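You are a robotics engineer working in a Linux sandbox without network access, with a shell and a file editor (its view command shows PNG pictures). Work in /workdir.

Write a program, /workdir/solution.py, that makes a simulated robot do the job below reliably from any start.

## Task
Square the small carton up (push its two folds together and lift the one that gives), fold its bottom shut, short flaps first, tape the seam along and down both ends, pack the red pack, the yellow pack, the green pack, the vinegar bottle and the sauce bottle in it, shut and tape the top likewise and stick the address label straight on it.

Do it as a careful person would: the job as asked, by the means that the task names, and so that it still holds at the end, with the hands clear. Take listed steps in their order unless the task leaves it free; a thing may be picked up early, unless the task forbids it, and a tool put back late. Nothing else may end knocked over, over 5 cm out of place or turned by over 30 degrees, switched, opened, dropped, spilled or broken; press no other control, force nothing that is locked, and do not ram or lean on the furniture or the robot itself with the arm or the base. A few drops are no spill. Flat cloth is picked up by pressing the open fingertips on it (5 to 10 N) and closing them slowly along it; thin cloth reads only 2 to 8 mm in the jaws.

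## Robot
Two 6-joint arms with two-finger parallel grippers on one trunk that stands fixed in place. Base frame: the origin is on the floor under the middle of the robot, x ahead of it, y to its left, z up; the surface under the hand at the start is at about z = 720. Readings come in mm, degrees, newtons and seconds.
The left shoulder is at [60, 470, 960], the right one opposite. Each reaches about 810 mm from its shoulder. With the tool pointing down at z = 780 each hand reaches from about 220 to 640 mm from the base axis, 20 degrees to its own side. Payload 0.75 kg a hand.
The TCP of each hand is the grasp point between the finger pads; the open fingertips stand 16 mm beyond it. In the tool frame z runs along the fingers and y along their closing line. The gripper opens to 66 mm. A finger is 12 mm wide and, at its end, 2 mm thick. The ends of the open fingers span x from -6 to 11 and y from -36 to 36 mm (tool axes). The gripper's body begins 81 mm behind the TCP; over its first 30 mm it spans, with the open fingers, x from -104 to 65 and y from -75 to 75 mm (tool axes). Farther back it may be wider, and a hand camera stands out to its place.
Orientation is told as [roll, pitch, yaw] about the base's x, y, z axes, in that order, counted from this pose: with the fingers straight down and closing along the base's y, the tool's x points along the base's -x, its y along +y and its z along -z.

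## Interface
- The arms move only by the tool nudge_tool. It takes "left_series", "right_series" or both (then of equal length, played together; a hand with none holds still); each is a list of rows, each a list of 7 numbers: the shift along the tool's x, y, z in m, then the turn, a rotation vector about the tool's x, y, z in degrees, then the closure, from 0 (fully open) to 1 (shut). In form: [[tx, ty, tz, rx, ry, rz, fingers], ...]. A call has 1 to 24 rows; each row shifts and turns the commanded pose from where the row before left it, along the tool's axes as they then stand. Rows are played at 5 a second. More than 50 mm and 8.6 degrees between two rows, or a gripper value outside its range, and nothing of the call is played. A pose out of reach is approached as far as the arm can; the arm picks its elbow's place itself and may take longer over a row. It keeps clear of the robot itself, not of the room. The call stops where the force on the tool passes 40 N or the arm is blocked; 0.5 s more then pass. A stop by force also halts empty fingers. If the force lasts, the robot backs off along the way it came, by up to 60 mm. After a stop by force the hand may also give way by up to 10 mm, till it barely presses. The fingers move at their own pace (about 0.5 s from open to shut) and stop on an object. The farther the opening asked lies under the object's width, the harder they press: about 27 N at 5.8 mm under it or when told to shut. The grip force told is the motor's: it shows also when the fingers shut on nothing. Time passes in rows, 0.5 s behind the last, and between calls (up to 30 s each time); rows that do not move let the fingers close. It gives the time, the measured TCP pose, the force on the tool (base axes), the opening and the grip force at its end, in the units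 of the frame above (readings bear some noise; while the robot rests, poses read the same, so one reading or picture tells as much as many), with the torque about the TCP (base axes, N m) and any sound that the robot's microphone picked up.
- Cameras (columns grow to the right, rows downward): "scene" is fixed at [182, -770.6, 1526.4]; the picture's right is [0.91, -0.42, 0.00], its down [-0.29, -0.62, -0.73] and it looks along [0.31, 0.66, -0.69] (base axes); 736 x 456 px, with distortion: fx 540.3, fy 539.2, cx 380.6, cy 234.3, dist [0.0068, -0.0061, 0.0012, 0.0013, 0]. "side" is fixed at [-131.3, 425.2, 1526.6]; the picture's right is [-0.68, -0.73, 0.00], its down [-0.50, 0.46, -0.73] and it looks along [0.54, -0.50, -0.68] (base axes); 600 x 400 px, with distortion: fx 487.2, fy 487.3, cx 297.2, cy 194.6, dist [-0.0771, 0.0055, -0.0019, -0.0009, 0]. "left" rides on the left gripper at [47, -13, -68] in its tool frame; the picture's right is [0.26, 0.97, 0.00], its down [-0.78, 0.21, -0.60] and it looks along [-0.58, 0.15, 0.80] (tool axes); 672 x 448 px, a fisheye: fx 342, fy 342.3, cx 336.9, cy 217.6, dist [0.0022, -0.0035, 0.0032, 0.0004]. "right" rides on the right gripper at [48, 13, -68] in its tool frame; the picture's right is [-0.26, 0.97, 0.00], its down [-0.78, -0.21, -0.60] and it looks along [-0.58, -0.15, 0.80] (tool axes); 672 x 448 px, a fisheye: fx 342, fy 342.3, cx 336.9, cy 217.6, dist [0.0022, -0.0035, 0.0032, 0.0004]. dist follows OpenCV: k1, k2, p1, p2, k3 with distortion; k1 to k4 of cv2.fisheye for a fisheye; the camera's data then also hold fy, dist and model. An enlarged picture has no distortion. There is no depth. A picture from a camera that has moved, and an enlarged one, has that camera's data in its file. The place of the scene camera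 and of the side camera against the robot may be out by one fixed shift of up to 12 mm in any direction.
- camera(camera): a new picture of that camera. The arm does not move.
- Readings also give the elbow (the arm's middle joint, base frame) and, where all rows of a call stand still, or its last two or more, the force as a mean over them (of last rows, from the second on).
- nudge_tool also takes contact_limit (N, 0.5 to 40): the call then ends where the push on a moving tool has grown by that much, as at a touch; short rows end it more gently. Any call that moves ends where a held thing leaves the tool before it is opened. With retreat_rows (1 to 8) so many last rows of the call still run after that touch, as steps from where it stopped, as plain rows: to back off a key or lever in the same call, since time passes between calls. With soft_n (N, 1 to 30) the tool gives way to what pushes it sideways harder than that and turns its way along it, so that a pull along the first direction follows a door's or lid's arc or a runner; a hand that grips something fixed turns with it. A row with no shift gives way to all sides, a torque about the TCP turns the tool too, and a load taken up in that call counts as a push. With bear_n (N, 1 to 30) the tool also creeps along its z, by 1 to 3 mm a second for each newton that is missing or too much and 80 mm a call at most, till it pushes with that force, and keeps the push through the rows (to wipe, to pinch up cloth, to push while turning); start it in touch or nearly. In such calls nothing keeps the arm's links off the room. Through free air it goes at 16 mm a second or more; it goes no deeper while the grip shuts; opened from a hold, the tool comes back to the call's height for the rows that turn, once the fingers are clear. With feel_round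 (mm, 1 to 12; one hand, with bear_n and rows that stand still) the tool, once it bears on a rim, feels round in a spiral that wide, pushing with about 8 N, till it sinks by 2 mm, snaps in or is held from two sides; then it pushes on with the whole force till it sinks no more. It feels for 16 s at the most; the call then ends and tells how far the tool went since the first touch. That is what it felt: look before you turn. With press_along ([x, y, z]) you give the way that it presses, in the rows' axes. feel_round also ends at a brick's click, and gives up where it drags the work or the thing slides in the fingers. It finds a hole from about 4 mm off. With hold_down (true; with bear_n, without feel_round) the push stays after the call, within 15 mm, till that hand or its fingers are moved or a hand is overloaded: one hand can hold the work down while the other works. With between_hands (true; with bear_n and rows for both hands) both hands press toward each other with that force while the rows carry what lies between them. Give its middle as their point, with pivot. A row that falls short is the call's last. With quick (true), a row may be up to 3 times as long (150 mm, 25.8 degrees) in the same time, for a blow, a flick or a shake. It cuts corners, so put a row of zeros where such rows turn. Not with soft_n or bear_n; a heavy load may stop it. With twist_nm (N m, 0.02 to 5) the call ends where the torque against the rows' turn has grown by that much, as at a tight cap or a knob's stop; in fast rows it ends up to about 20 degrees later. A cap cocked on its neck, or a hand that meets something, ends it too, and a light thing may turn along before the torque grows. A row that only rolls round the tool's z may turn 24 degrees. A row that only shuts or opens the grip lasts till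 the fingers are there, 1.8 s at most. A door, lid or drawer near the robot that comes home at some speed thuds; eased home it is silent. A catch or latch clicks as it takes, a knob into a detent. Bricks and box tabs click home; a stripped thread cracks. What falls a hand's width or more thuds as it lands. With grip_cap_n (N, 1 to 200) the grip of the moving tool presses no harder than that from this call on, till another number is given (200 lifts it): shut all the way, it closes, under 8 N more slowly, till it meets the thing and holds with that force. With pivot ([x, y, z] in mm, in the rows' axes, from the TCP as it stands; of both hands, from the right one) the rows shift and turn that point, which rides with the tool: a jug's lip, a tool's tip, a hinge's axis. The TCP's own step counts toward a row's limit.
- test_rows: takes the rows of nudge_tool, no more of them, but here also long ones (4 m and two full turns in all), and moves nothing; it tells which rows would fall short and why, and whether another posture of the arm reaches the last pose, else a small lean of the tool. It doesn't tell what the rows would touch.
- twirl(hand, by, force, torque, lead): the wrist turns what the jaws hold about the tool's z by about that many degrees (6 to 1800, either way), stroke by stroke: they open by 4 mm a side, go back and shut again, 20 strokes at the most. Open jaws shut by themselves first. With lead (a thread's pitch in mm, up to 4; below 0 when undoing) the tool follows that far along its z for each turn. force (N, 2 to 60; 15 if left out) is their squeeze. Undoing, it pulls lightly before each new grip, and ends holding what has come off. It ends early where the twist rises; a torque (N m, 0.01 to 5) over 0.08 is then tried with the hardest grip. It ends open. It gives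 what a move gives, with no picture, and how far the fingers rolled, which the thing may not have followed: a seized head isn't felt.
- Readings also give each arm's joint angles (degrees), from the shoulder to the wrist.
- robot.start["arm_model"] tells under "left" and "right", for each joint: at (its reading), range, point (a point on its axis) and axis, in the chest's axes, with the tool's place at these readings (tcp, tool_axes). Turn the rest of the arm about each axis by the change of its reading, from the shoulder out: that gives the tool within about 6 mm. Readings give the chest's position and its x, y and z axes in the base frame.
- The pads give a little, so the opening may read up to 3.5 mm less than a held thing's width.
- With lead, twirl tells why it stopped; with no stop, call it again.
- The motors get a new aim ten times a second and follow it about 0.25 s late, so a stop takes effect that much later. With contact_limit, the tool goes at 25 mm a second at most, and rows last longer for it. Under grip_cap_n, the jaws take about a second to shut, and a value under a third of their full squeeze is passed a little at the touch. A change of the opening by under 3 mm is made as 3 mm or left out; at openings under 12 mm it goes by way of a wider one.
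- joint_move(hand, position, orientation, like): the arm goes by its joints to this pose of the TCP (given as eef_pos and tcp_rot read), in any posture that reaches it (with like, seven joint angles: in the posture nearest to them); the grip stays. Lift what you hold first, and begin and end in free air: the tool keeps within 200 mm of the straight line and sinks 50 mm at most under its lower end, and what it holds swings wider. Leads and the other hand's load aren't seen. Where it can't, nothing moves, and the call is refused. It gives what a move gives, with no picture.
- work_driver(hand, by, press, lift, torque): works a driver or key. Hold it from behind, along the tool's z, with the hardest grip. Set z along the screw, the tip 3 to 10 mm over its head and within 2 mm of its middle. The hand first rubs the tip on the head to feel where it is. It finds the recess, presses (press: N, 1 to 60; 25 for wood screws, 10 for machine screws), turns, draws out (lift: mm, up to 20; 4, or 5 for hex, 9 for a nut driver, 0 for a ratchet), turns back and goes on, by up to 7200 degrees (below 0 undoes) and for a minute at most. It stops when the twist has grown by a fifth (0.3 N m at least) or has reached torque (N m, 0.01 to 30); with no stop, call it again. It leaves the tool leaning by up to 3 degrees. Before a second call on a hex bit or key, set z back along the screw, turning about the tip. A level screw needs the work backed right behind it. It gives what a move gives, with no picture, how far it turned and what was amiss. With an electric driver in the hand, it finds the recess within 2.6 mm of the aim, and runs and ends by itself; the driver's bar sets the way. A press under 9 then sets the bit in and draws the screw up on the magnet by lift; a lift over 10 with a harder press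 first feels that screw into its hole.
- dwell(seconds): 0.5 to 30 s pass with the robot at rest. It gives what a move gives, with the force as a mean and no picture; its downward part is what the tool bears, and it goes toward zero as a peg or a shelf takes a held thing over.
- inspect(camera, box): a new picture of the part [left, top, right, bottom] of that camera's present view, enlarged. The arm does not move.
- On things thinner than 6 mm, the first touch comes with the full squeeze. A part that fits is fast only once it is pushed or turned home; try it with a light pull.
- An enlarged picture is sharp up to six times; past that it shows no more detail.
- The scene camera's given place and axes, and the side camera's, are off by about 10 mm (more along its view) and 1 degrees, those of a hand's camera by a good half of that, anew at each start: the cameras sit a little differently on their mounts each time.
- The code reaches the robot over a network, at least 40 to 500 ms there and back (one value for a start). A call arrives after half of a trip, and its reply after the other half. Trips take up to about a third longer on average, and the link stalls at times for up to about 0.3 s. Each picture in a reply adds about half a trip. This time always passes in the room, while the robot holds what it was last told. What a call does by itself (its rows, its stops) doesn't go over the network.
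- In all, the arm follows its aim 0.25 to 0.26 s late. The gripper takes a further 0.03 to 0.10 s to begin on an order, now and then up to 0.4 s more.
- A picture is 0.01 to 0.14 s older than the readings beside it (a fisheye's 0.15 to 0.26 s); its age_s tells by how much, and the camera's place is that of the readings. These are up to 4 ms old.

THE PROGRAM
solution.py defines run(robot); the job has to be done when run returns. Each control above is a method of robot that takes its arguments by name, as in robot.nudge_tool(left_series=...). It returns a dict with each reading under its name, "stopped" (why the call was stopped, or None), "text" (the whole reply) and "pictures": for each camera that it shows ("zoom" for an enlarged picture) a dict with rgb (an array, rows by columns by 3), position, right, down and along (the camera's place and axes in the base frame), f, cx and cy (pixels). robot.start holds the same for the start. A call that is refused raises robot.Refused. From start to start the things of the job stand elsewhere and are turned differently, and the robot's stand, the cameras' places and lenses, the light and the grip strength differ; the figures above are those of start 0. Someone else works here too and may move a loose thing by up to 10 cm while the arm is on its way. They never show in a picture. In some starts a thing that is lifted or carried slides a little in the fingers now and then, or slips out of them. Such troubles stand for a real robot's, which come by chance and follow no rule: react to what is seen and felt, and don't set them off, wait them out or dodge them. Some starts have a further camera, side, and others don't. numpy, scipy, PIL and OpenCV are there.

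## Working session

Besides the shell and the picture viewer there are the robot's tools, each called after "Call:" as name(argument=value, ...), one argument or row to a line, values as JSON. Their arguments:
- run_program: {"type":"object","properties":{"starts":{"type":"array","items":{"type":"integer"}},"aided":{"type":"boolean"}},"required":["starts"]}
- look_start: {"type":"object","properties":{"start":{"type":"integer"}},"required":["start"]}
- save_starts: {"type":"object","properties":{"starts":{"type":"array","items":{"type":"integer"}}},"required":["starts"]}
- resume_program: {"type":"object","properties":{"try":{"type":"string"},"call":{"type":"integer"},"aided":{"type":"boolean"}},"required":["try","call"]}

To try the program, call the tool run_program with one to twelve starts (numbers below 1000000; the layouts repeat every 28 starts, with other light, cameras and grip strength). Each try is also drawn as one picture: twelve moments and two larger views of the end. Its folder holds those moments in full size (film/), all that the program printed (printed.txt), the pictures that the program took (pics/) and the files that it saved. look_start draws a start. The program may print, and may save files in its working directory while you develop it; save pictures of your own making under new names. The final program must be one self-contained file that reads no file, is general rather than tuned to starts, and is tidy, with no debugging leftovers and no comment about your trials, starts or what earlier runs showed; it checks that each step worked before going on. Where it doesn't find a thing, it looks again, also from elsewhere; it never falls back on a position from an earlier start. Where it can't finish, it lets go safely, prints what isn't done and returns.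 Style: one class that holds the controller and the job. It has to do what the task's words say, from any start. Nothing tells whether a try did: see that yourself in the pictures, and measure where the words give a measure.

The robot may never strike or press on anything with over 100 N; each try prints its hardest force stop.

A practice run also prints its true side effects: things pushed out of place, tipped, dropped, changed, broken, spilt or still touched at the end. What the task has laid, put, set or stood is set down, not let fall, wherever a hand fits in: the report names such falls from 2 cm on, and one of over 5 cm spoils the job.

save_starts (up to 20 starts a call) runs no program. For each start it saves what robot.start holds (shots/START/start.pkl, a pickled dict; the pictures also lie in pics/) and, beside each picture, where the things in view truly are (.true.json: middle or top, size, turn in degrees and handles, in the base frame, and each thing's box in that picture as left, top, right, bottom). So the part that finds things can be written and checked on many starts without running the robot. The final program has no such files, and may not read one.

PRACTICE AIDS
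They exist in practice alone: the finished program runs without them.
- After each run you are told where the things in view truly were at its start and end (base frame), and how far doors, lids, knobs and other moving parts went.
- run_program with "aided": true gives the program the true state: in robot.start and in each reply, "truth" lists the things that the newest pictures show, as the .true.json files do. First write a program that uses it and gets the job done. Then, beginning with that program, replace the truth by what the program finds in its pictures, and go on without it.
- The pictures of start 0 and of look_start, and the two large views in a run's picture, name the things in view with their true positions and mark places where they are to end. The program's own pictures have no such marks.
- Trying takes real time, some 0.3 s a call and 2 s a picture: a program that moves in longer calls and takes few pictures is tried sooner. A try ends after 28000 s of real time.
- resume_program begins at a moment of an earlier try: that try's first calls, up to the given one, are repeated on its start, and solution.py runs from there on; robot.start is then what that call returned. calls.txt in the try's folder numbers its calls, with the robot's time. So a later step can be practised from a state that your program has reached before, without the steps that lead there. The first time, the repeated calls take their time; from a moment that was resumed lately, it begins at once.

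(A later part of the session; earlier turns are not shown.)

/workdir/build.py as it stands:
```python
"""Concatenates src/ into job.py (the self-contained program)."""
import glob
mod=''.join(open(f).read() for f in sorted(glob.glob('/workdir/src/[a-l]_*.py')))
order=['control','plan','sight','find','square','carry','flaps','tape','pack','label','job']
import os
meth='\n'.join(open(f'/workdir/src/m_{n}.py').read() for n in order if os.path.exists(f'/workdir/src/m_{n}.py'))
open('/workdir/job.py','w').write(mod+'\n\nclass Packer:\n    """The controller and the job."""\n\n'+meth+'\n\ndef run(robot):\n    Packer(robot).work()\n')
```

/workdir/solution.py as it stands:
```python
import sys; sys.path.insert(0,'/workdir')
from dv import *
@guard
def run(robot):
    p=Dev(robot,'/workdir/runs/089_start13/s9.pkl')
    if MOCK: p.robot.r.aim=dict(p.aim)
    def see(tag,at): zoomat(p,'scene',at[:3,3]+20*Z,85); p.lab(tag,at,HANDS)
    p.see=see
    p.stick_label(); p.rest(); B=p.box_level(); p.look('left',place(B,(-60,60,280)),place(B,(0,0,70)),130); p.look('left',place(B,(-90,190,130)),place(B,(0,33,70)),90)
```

```bash
cd /workdir; ls; wc -l src/*.py dv.py mock.py build.py
```

```text
__pycache__
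arm.py
boxlib.py
build.py
cal
dev.py
dv.py
gunlib.py
job.py
kin.py
mock.py
pics
plan.py
runs
shots
solution.py
src
st.pkl
st026.pkl
st030.pkl
st032.pkl
st036.pkl
st038.pkl
st039.pkl
st041.pkl
st041a.pkl
st042.pkl
st043.pkl
st045.pkl
st048.pkl
st051.pkl
st052.pkl
st054.pkl
st057.pkl
st058.pkl
st060.pkl
start0
tools
view
  181 src/a_base.py
   43 src/b_const.py
   78 src/c_optics.py
   89 src/d_shapes.py
  114 src/m_carry.py
  147 src/m_control.py
  125 src/m_flaps.py
   12 src/m_job.py
   77 src/m_label.py
   79 src/m_pack.py
   90 src/m_plan.py
   92 src/m_sight.py
  121 src/m_square.py
   84 src/m_tape.py
   99 dv.py
   34 mock.py
    7 build.py
 1472 total
```

```bash
cd /workdir; cat src/a_base.py src/b_const.py src/c_optics.py src/d_shapes.py
```

```text
"""Squares up, tapes, packs and labels a small carton with two arms.

Lengths are in mm, angles in degrees, forces in N. A pose is a 4 x 4 matrix in
the base frame. The box frame has its origin in the middle of the four walls,
u along the seam (left end to right end), z up and w = z x u.
"""
import itertools

import cv2
import numpy as np
from scipy import ndimage
from scipy.spatial.transform import Rotation

X, Y, Z = np.eye(3)
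HANDS = ('left', 'right')
SIDE = {'left': 1, 'right': -1}
TABLE = 720.0

# Arm: link lengths, joint ranges, and the servos' stiffness (N m/rad) and dead band.
UPPER_ARM, ELBOW_OFFSET, FOREARM, HAND = 300.0, 59.55, 300.0, 199.7
LOW = np.array([-175, -104, 2, -175, -105, -175.0])
HIGH = np.array([175, 70, 178, 175, 126, 175.0])
STIFFNESS = np.array([81, 300, 320, 68, 100, 7.5])
DEAD_BAND = np.array([0.16, 0.64, 0.48, 0.22, 0.2, 0.22])
BACKLASH = 0.08
OPENING = 66.0
TIP = np.array([3, 0, 16.0])
END_TIP = np.array([-2, 0, 16.0])
NO_PUSH = (np.zeros(3), TIP)


class Trouble(Exception):
    """A step did not work."""


def unit(v):
    v = np.asarray(v, float)
    return v / np.linalg.norm(v, axis=-1, keepdims=True)


def length(v):
    return np.linalg.norm(v, axis=-1)


def limited(v, most):
    return v * min(1, most / max(length(v), 1e-9))


def sin(a):
    return np.sin(np.radians(a))


def cos(a):
    return np.cos(np.radians(a))


def tan(a):
    return np.tan(np.radians(a))


def atan(y, x):
    return np.degrees(np.arctan2(y, x))


def wrap(a, period=360):
    return (a + period / 2) % period - period / 2


def rot(axis, angle=1.0):
    """Rotation matrices about an axis, or from rotation vectors."""
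    v = np.multiply.outer(angle, np.asarray(axis, float))
    return Rotation.from_rotvec(v.reshape(-1, 3), degrees=True).as_matrix().reshape(*v.shape, 3)


def rotvec(R):
    v = Rotation.from_matrix(R.reshape(-1, 3, 3)).as_rotvec(degrees=True)
    return v.reshape(R.shape[:-1])


def pose(p=(0, 0, 0), R=np.eye(3)):
    p = np.asarray(p, float)
    T = np.zeros(np.broadcast_shapes(p.shape[:-1], R.shape[:-2]) + (4, 4))
    T[..., :3, :3], T[..., :3, 3], T[..., 3, 3] = R, p, 1
    return T


def level(x, y, z, yaw):
    return pose((x, y, z), rot(Z, yaw))


def yaw_of(T):
    return atan(T[1, 0], T[0, 0])


def inv(T):
    return np.linalg.inv(T)


def place(T, points):
    """Points of a frame (or of many frames) in the base frame."""
    points = np.asarray(points, float)
    shift = T[..., :3, 3] if points.ndim == 1 else T[..., None, :3, 3]
    return points @ np.swapaxes(T[..., :3, :3], -1, -2) + shift


def axes(z, x=None, y=None):
    """Rotation with the given z axis and its x or y as near as may be to the one given."""
    z = unit(z)
    y = unit(np.cross(z, x if y is None else np.cross(y, z)))
    return np.stack([np.cross(y, z), y, z], axis=-1)


def between(A, B, n):
    """n poses on the straight way from A to B, A left out."""
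    k = np.arange(1, n + 1) / n
    return pose(A[:3, 3] + np.outer(k, B[:3, 3] - A[:3, 3]), A[:3, :3] @ rot(rotvec(A[:3, :3].T @ B[:3, :3]), k))


def gap(A, B):
    """Distance and angle between poses."""
    turn = np.swapaxes(A[..., :3, :3], -1, -2) @ B[..., :3, :3]
    return length(A[..., :3, 3] - B[..., :3, 3]), length(rotvec(turn))


def chain(hand, q):
    """Joint points, joint axes and tool pose for joint angles of shape (..., 6)."""
    s, q = SIDE[hand], np.asarray(q, float)
    a = rot(-s * Z, q[..., 0])
    b = a @ rot(Y, q[..., 1])
    c = b @ rot(Y, q[..., 2] - 90)
    d = c @ rot(-s * X, q[..., 3])
    e = d @ rot(Y, q[..., 4])
    f = e @ rot(-s * X, q[..., 5])
    shoulder = np.broadcast_to([60.0, 470.0 * s, 960.0], q.shape[:-1] + (3,))
    elbow = shoulder + b @ [ELBOW_OFFSET, 0, UPPER_ARM]
    wrist = elbow + FOREARM * c[..., 0]
    points = np.stack([shoulder, shoulder, elbow, wrist, wrist, wrist], axis=-2)
    lines = np.stack([-s * a[..., 2], a[..., 1], a[..., 1], -s * c[..., 0], d[..., 1], -s * e[..., 0]], axis=-2)
    return points, lines, pose(wrist + HAND * f[..., 0], np.stack([-f[..., 2], f[..., 1], f[..., 0]], axis=-1))


def forward(hand, q):
    return chain(hand, q)[2]


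def inverse(hand, T, bend=1):
    """Joint angles (elbow up; `bend` is the sign of the wrist's bend) for tool poses; NaN where out of reach."""
    s, upper = SIDE[hand], np.hypot(UPPER_ARM, ELBOW_OFFSET)
    v = place(T, [0, 0, -HAND]) - [60, 470 * s, 960]
    swing, rise, d = atan(v[..., 1], v[..., 0]), atan(v[..., 2], length(v[..., :2])), length(v)
    far = d >= upper + FOREARM
    d = np.minimum(d, upper + FOREARM - 1e-6)
    up = rise + np.degrees(np.arccos(np.clip((upper ** 2 + d * d - FOREARM ** 2) / (2 * upper * d), -1, 1)))
    down = np.degrees(np.arccos(np.clip((FOREARM ** 2 + d * d - upper ** 2) / (2 * FOREARM * d), -1, 1))) - rise
    q2 = 90 - up - atan(ELBOW_OFFSET, UPPER_ARM)
    M = np.swapaxes(rot(Z, swing) @ rot(Y, down), -1, -2) @ T[..., :3, :3]
    q = np.stack([-s * swing, q2, 90 - q2 + down, -s * atan(bend * M[..., 1, 2], -bend * M[..., 2, 2]),
                  bend * np.degrees(np.arccos(np.clip(M[..., 0, 2], -1, 1))),
                  -s * atan(bend * M[..., 0, 1], -bend * M[..., 0, 0])], axis=-1)
    return np.where(far[..., None], np.nan, q)


def jacobian(hand, q, point=None):
    """Shift of a point on the tool (mm) and its turn, each per degree of the joints."""
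    points, lines, T = chain(hand, q)
    point = T[..., :3, 3] if point is None else point
    shift = np.radians(np.cross(lines, point[..., None, :] - points))
    return np.swapaxes(np.concatenate([shift, lines], axis=-1), -1, -2)


def sag(hand, q):
    """How far the joints give under the arm's own weight."""
    points, lines, T = chain(hand, q)
    wrist = points[..., 3, :]

    def torque(at):
        return np.cross(lines, at[..., None, :] - points)[..., 2] * -9.81e-3

    return (torque(wrist) * [0, 0, 0.277, 0, 0, 0]
            + torque(wrist + 100 * T[..., :3, 2]) * [0, 0.208, -0.101, 0.406, 0.246, 0]
            + torque(wrist - 30 * T[..., :3, 0]) * [0, 0, 0, 0, 0, 0.134])

# Pairs of postures (left, right) from which the table is surveyed and the arms are calibrated.
SURVEY = [((18, -10, 102, 13, 85, 18), (40, 25, 48, 18, 106, 45)),
          ((-39, -17, 132, 53, 86, 27), (73, 36, 52, -23, 113, 0)),
          ((28, 45, 35, 4, 113, 32), (23, 42, 46, 36, 88, 102)),
          ((65, 37, 64, -34, 114, -16), (28, -22, 142, 65, 39, 15)),
          ((61, 13, 82, 2, 67, -7), (49, -29, 128, -25, 68, 122)),
          ((45, 18, 72, 26, 74, 40), (-40, -10, 125, 35, 92, -5)),
          ((62, 49, 32, -15, 93, 127), (-17, 17, 84, 9, 87, -18)),
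          ((26, 51, 43, 54, 74, 89), (7, 4, 92, 5, 88, 7))]
REST = np.array([25.0, -15, 100, 0, 95, 25])

# Outline of an open finger's end as its camera sees it (tool frame).
FINGER_OUTLINE = np.array([[[-9, 33.2, -19.4], [-2.4, 33.2, 13.6]], [[-1, 33.2, 15.6], [7.3, 33.2, 15.6]],
                           [[8.7, 34.6, 13.6], [15.3, 48.8, -19.4]]])

PACKS = ('red pack', 'yellow pack', 'green pack')
BOTTLES = ('vinegar bottle', 'sauce bottle')
# Size of each thing's block, and its middle in the thing's frame.
SHAPES = {**{name: ((72, 35, 112), (0, 0, 56)) for name in PACKS},
          **{name: ((34, 34, 92), (0, 0, 46)) for name in BOTTLES},
          'tray': ((200, 250, 15), (0, 0, 7.5)), 'feeder': ((120, 118, 75), (0, 0, 37.5)),
          'label': ((100, 114, 4), (0, 0, 0)), 'gun': ((307, 125, 58), (0, 0, 29)),
          'flat carton': ((370, 286, 13), (0, 0, 6.5)), 'box': ((226, 156, 288), (0, 0, 0)),
          'card': ((200, 430, 40), (100, 0, 20)), 'card top': ((200, 430, 300), (160, 0, 150)),
          'far side': ((400, 2000, 300), (740, 0, 150))}

# The tape gun lies on its side; x runs from the handle to the roller.
ROLLER = np.array([140.5, -49.5, 29])
# The roller's way round the box: u, z, the handle's slope, and the push along u and z.
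TAPE_WAY = np.array([(175, 130, 82, 0, 0), (150, 14, 82, 0, 0), (134, 14, 82, 0, 0), (124, 14, 82, -6, 0),
                     (124, 14, 82, -6, 0), (124, 56, 82, -6, 0), (121, 74, 82, -4, -1), (99, 83, 82, 0, -4),
                     (97, 83, 82, 0, -8), (94, 83, 82, 0, -8), (68, 83, 81, 0, -8), (40, 83, 78, 0, -8),
                     (38, 83, 78, 0, -8), (5, 83, 67, 0, -8), (-30, 83, 56, 0, -7), (-62, 83, 47, 0, -7),
                     (-94, 83, 38, 0, -7), (-122, 83, 32, 0, -7), (-126, 54, 31, 2, 0), (-124, 51, 30, 7, 0),
                     (-124, 48, 30, 7, 0), (-124, 8, 30, 7, 0), (-138, 8, 30, 0, 0), (-160, 8, 30, 0, 0)])
# How far the roller gives across the handle (mm/N) as the gun shifts between the pads.
GUN_GIVE = 1.6

# Where the goods stand in the box (u, w), their tilt as they are set down, and the right hand's grip on
# them (lean, offset). The gripper is nearly as long as the box and wider; so held, it clears the flaps.
STOWAGE = dict(zip(PACKS + BOTTLES, [(-53, -10, 9, 10, 27), (0, -10, 0, 10, 27), (53, -10, -9, 10, 27),
                                     (-21, 50, 0, 25, 0), (21, 50, 0, 25, 0)]))


def pixels(view, points):
    """Where points of the base frame appear in a picture."""
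    p = (np.asarray(points, float) - view['pose'][:3, 3]) @ view['pose'][:3, :3]
    k = view['dist']
    if view['model'] == 'fisheye':
        r = np.maximum(length(p[..., :2]), 1e-9)
        t = np.arctan2(r, p[..., 2])
        xy = p[..., :2] * (t * np.polyval([*k[::-1], 1], t * t) / r)[..., None]
    else:
        xy = p[..., :2] / np.maximum(p[..., 2:], 1)
        x, y, r2 = xy[..., 0], xy[..., 1], np.minimum((xy * xy).sum(-1), 1.5)
        xy = (xy * np.polyval([k[4], k[1], k[0], 1], r2)[..., None]
              + np.stack([2 * k[2] * x * y + k[3] * (r2 + 2 * x * x), k[2] * (r2 + 2 * y * y) + 2 * k[3] * x * y], -1))
    return xy * view['focal'] + view['centre']


def sight_lines(view, uv):
    """Unit vectors in the camera's frame through pixels of a fisheye picture."""
    xy = (np.asarray(uv, float) - view['centre']) / view['focal']
    t = r = np.maximum(length(xy), 1e-9)
    for _ in range(4):
        t = r / np.polyval([*view['dist'][::-1], 1], t * t)
    return np.concatenate([xy * (np.sin(t) / r)[..., None], np.cos(t)[..., None]], axis=-1)


def features(view):
    grey = cv2.createCLAHE(2.0, (6, 4)).apply(cv2.cvtColor(view['rgb'], cv2.COLOR_RGB2GRAY))
    keys, looks = cv2.SIFT_create(2500, contrastThreshold=0.015).detectAndCompute(grey, None)
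    if len(keys) < 2:
        return np.zeros((2, 2)), np.zeros((2, 128), np.float32)
    return np.array([k.pt for k in keys]) - 0.25, np.sqrt(looks / np.maximum(looks.sum(1, keepdims=True), 1))


def matches(first, second):
    """Pixels of two pictures that look alike, and like no others."""
    likeness = first[1] @ second[1].T
    rows, best = np.arange(len(likeness)), likeness.argmax(1)
    mutual, top = likeness.argmax(0)[best] == rows, likeness[rows, best]
    likeness[rows, best] = 0
    good = mutual & (1 - top < 0.55 * (1 - likeness.max(1)))
    return first[0][good], second[0][best[good]]


def sample(image, uv):
    """Colours at pixel places of any shape; NaN outside the picture."""
    flat = uv.reshape(-1, 2).astype(np.float32)
    flat = np.concatenate([flat, np.zeros((-len(flat) % 1000, 2), np.float32)]).reshape(-1, 1000, 2)
    values = cv2.remap(image, flat, None, cv2.INTER_LINEAR, borderValue=(np.nan,) * 4)
    return values.reshape(-1, *image.shape[2:])[:uv.size // 2].reshape(uv.shape[:-1] + image.shape[2:])


def along(segments, spacing):
    """Points on line segments, and the direction at each."""
    points, ways = [], []
    for a, b in np.asarray(segments, float):
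        n = max(1, round(length(b - a) / spacing))
        points.append(a + np.outer((np.arange(n) + 0.5) / n, b - a))
        ways.append(np.tile(unit(b - a), (n, 1)))
    return np.concatenate(points), np.concatenate(ways)


def cross_sections(view, image, points, ways, reach):
    """An image sampled every half pixel across model edges; also the edges' pixels and normals."""
    uv = pixels(view, points)
    way = unit(pixels(view, points + ways) - uv + 1e-9)
    normal = way[:, ::-1] * [1, -1]
    spots = uv[:, None] + np.arange(-reach, reach + 0.1, 0.5)[:, None] * normal[:, None]
    return np.mean([sample(image, spots + k * way[:, None]) for k in (-1.5, 0, 1.5)], axis=0), uv, normal


def peaks(strength):
    """Offset from the middle (pixels) and height of each row's highest peak."""
    k = np.clip(strength.argmax(1), 1, strength.shape[1] - 2)
    a, b, c = (strength[np.arange(len(k)), k + i] for i in (-1, 0, 1))
    fine = np.clip((a - c) / np.minimum(2 * (a - 2 * b + c), -1e-9), -1, 1)
    return (k + fine - (strength.shape[1] - 1) / 2) / 2, b


def block_points(x, y, z, spacing):
    grids = [np.linspace(a, b, max(2, round((b - a) / spacing) + 1)) for a, b in (x, y, z)]
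    points = np.array(list(itertools.product(*grids)))
    return points[np.any((points == points.min(0)) | (points == points.max(0)), axis=1)]


GRIPPER_BODY = np.concatenate([block_points((-22, 22), (-77, 77), (-102, -75), 24),
                               block_points((-104, -58), (-23, 23), (-140, -97), 24),
                               block_points((42, 65), (-26, 26), (-98, -66), 26),
                               block_points((-33, 33), (-33, 33), (-225, -110), 33)])
GUN_POINTS = np.concatenate([block_points((-153, -22), (-29, -5), (14, 44), 30),
                             block_points((110, 153), (-62, -15), (0, 58), 30),
                             [(40 + 55 * cos(a), 7.5 + 55 * sin(a), z) for a in range(0, 360, 30) for z in (0, 56)]])


def finger_points(opening, first=0):
    """Points on the fingers' edges (tool frame), from `first` mm behind their ends."""
    back = np.array([d for d in (0, 8, 18, 30, 45, 60, 75, 90) if d >= first], float)
    wide, thick = np.minimum(0.21 * back, 15), np.minimum(1.5 + 0.43 * back, 32)
    return np.concatenate([np.column_stack([x, side * (opening / 2 + y + 0 * back), 16 - back])
                           for x in (-3 - wide, 9 + wide) for y in (0, thick) for side in (1, -1)])


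def hand_points(opening, first=0):
    return np.concatenate([finger_points(opening, first), GRIPPER_BODY])


def block(T, size, middle=(0, 0, 0)):
    """An obstacle: a block of the given size about a point of a frame."""
    return inv(T @ pose(middle)), np.array(size, float) / 2


def distance(points, blocks):
    """Least distance of points (..., n, 3) from the blocks; below zero inside."""
    least = np.full(points.shape[:-2], np.inf)
    for T, half in blocks:
        d = np.abs(points @ T[:3, :3].T + T[:3, 3]) - half
        least = np.minimum(least, (length(np.maximum(d, 0)) + np.minimum(d.max(-1), 0)).min(-1))
    return least


def joint_room(q):
    """Degrees left to the nearest joint limit, stretched elbow or straight wrist, for each path (..., n, 6)."""
    room = np.minimum(q - [*LOW[:2], 16, *LOW[3:]], HIGH - q).min(axis=(-1, -2))
    room = np.minimum(room, np.abs(q[..., 4]).min(-1) - 8)
    if q.shape[-2] > 1:
        room = np.minimum(room, 100 - np.abs(np.diff(q, axis=-2)).max(axis=(-1, -2)))
    return np.nan_to_num(room, nan=-99)


TABLE_TOP = block(pose((600, 0, TABLE - 50)), (1000, 2000, 100))
ROBOT_STAND = block(pose((0, 0, 635)), (350, 1200, 400))
HAND_BALLS = np.array([[0, 0, -190, 40], [0, 0, -140, 38], [0, 0, -90, 30], [0, 52, -88, 30], [0, -52, -88, 30],
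                       [-80, 0, -118, 36], [52, 0, -82, 28], [0, 36, -45, 26], [0, -36, -45, 26], [3, 0, 0, 22]])


def arm_balls(hand, q):
    """Middles and radii of balls that cover an arm."""
    points, _, T = chain(hand, q)
    k = np.linspace(0, 1, 6)[:-1, None]
    links = [points[..., [i], :] * (1 - k) + points[..., [i + 1], :] * k for i in (1, 2)]
    return np.concatenate(links + [place(T, HAND_BALLS[:, :3])], axis=-2), np.r_[[50] * 6, [42] * 4, HAND_BALLS[:, 3]]


def apart(left, right):
    """Distance between the arms at given joint angles."""
    (a, radii), (b, _) = arm_balls('left', np.nan_to_num(left)), arm_balls('right', np.nan_to_num(right))
    return (length(a[..., :, None, :] - b[..., None, :, :]) - radii - radii[:, None]).min(axis=(-1, -2))


def ease(hand, poses, points, blocks, bend=1):
    """How well paths of tool poses (..., n, 4, 4) fit: the lesser of clearance and twice the joints' room."""
    poses = np.asarray(poses)
    score = np.array(2.0 * joint_room(inverse(hand, poses, bend)))
    good = score > 0
    score[good] = np.minimum(score[good], distance(place(poses[good], points), blocks).min(-1))
    return score


def touching(point, R, tip):
    """Tool pose with orientation R that puts `tip` (tool frame) at a point."""
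    return pose(np.asarray(point, float) - np.einsum('...ij,...j->...i', R, np.asarray(tip, float)), R)


def spaced(poses, n=3):
    """Poses with n - 1 more between each two."""
    return np.concatenate([poses[:1]] + [between(a, b, n) for a, b in zip(poses, poses[1:])])
```

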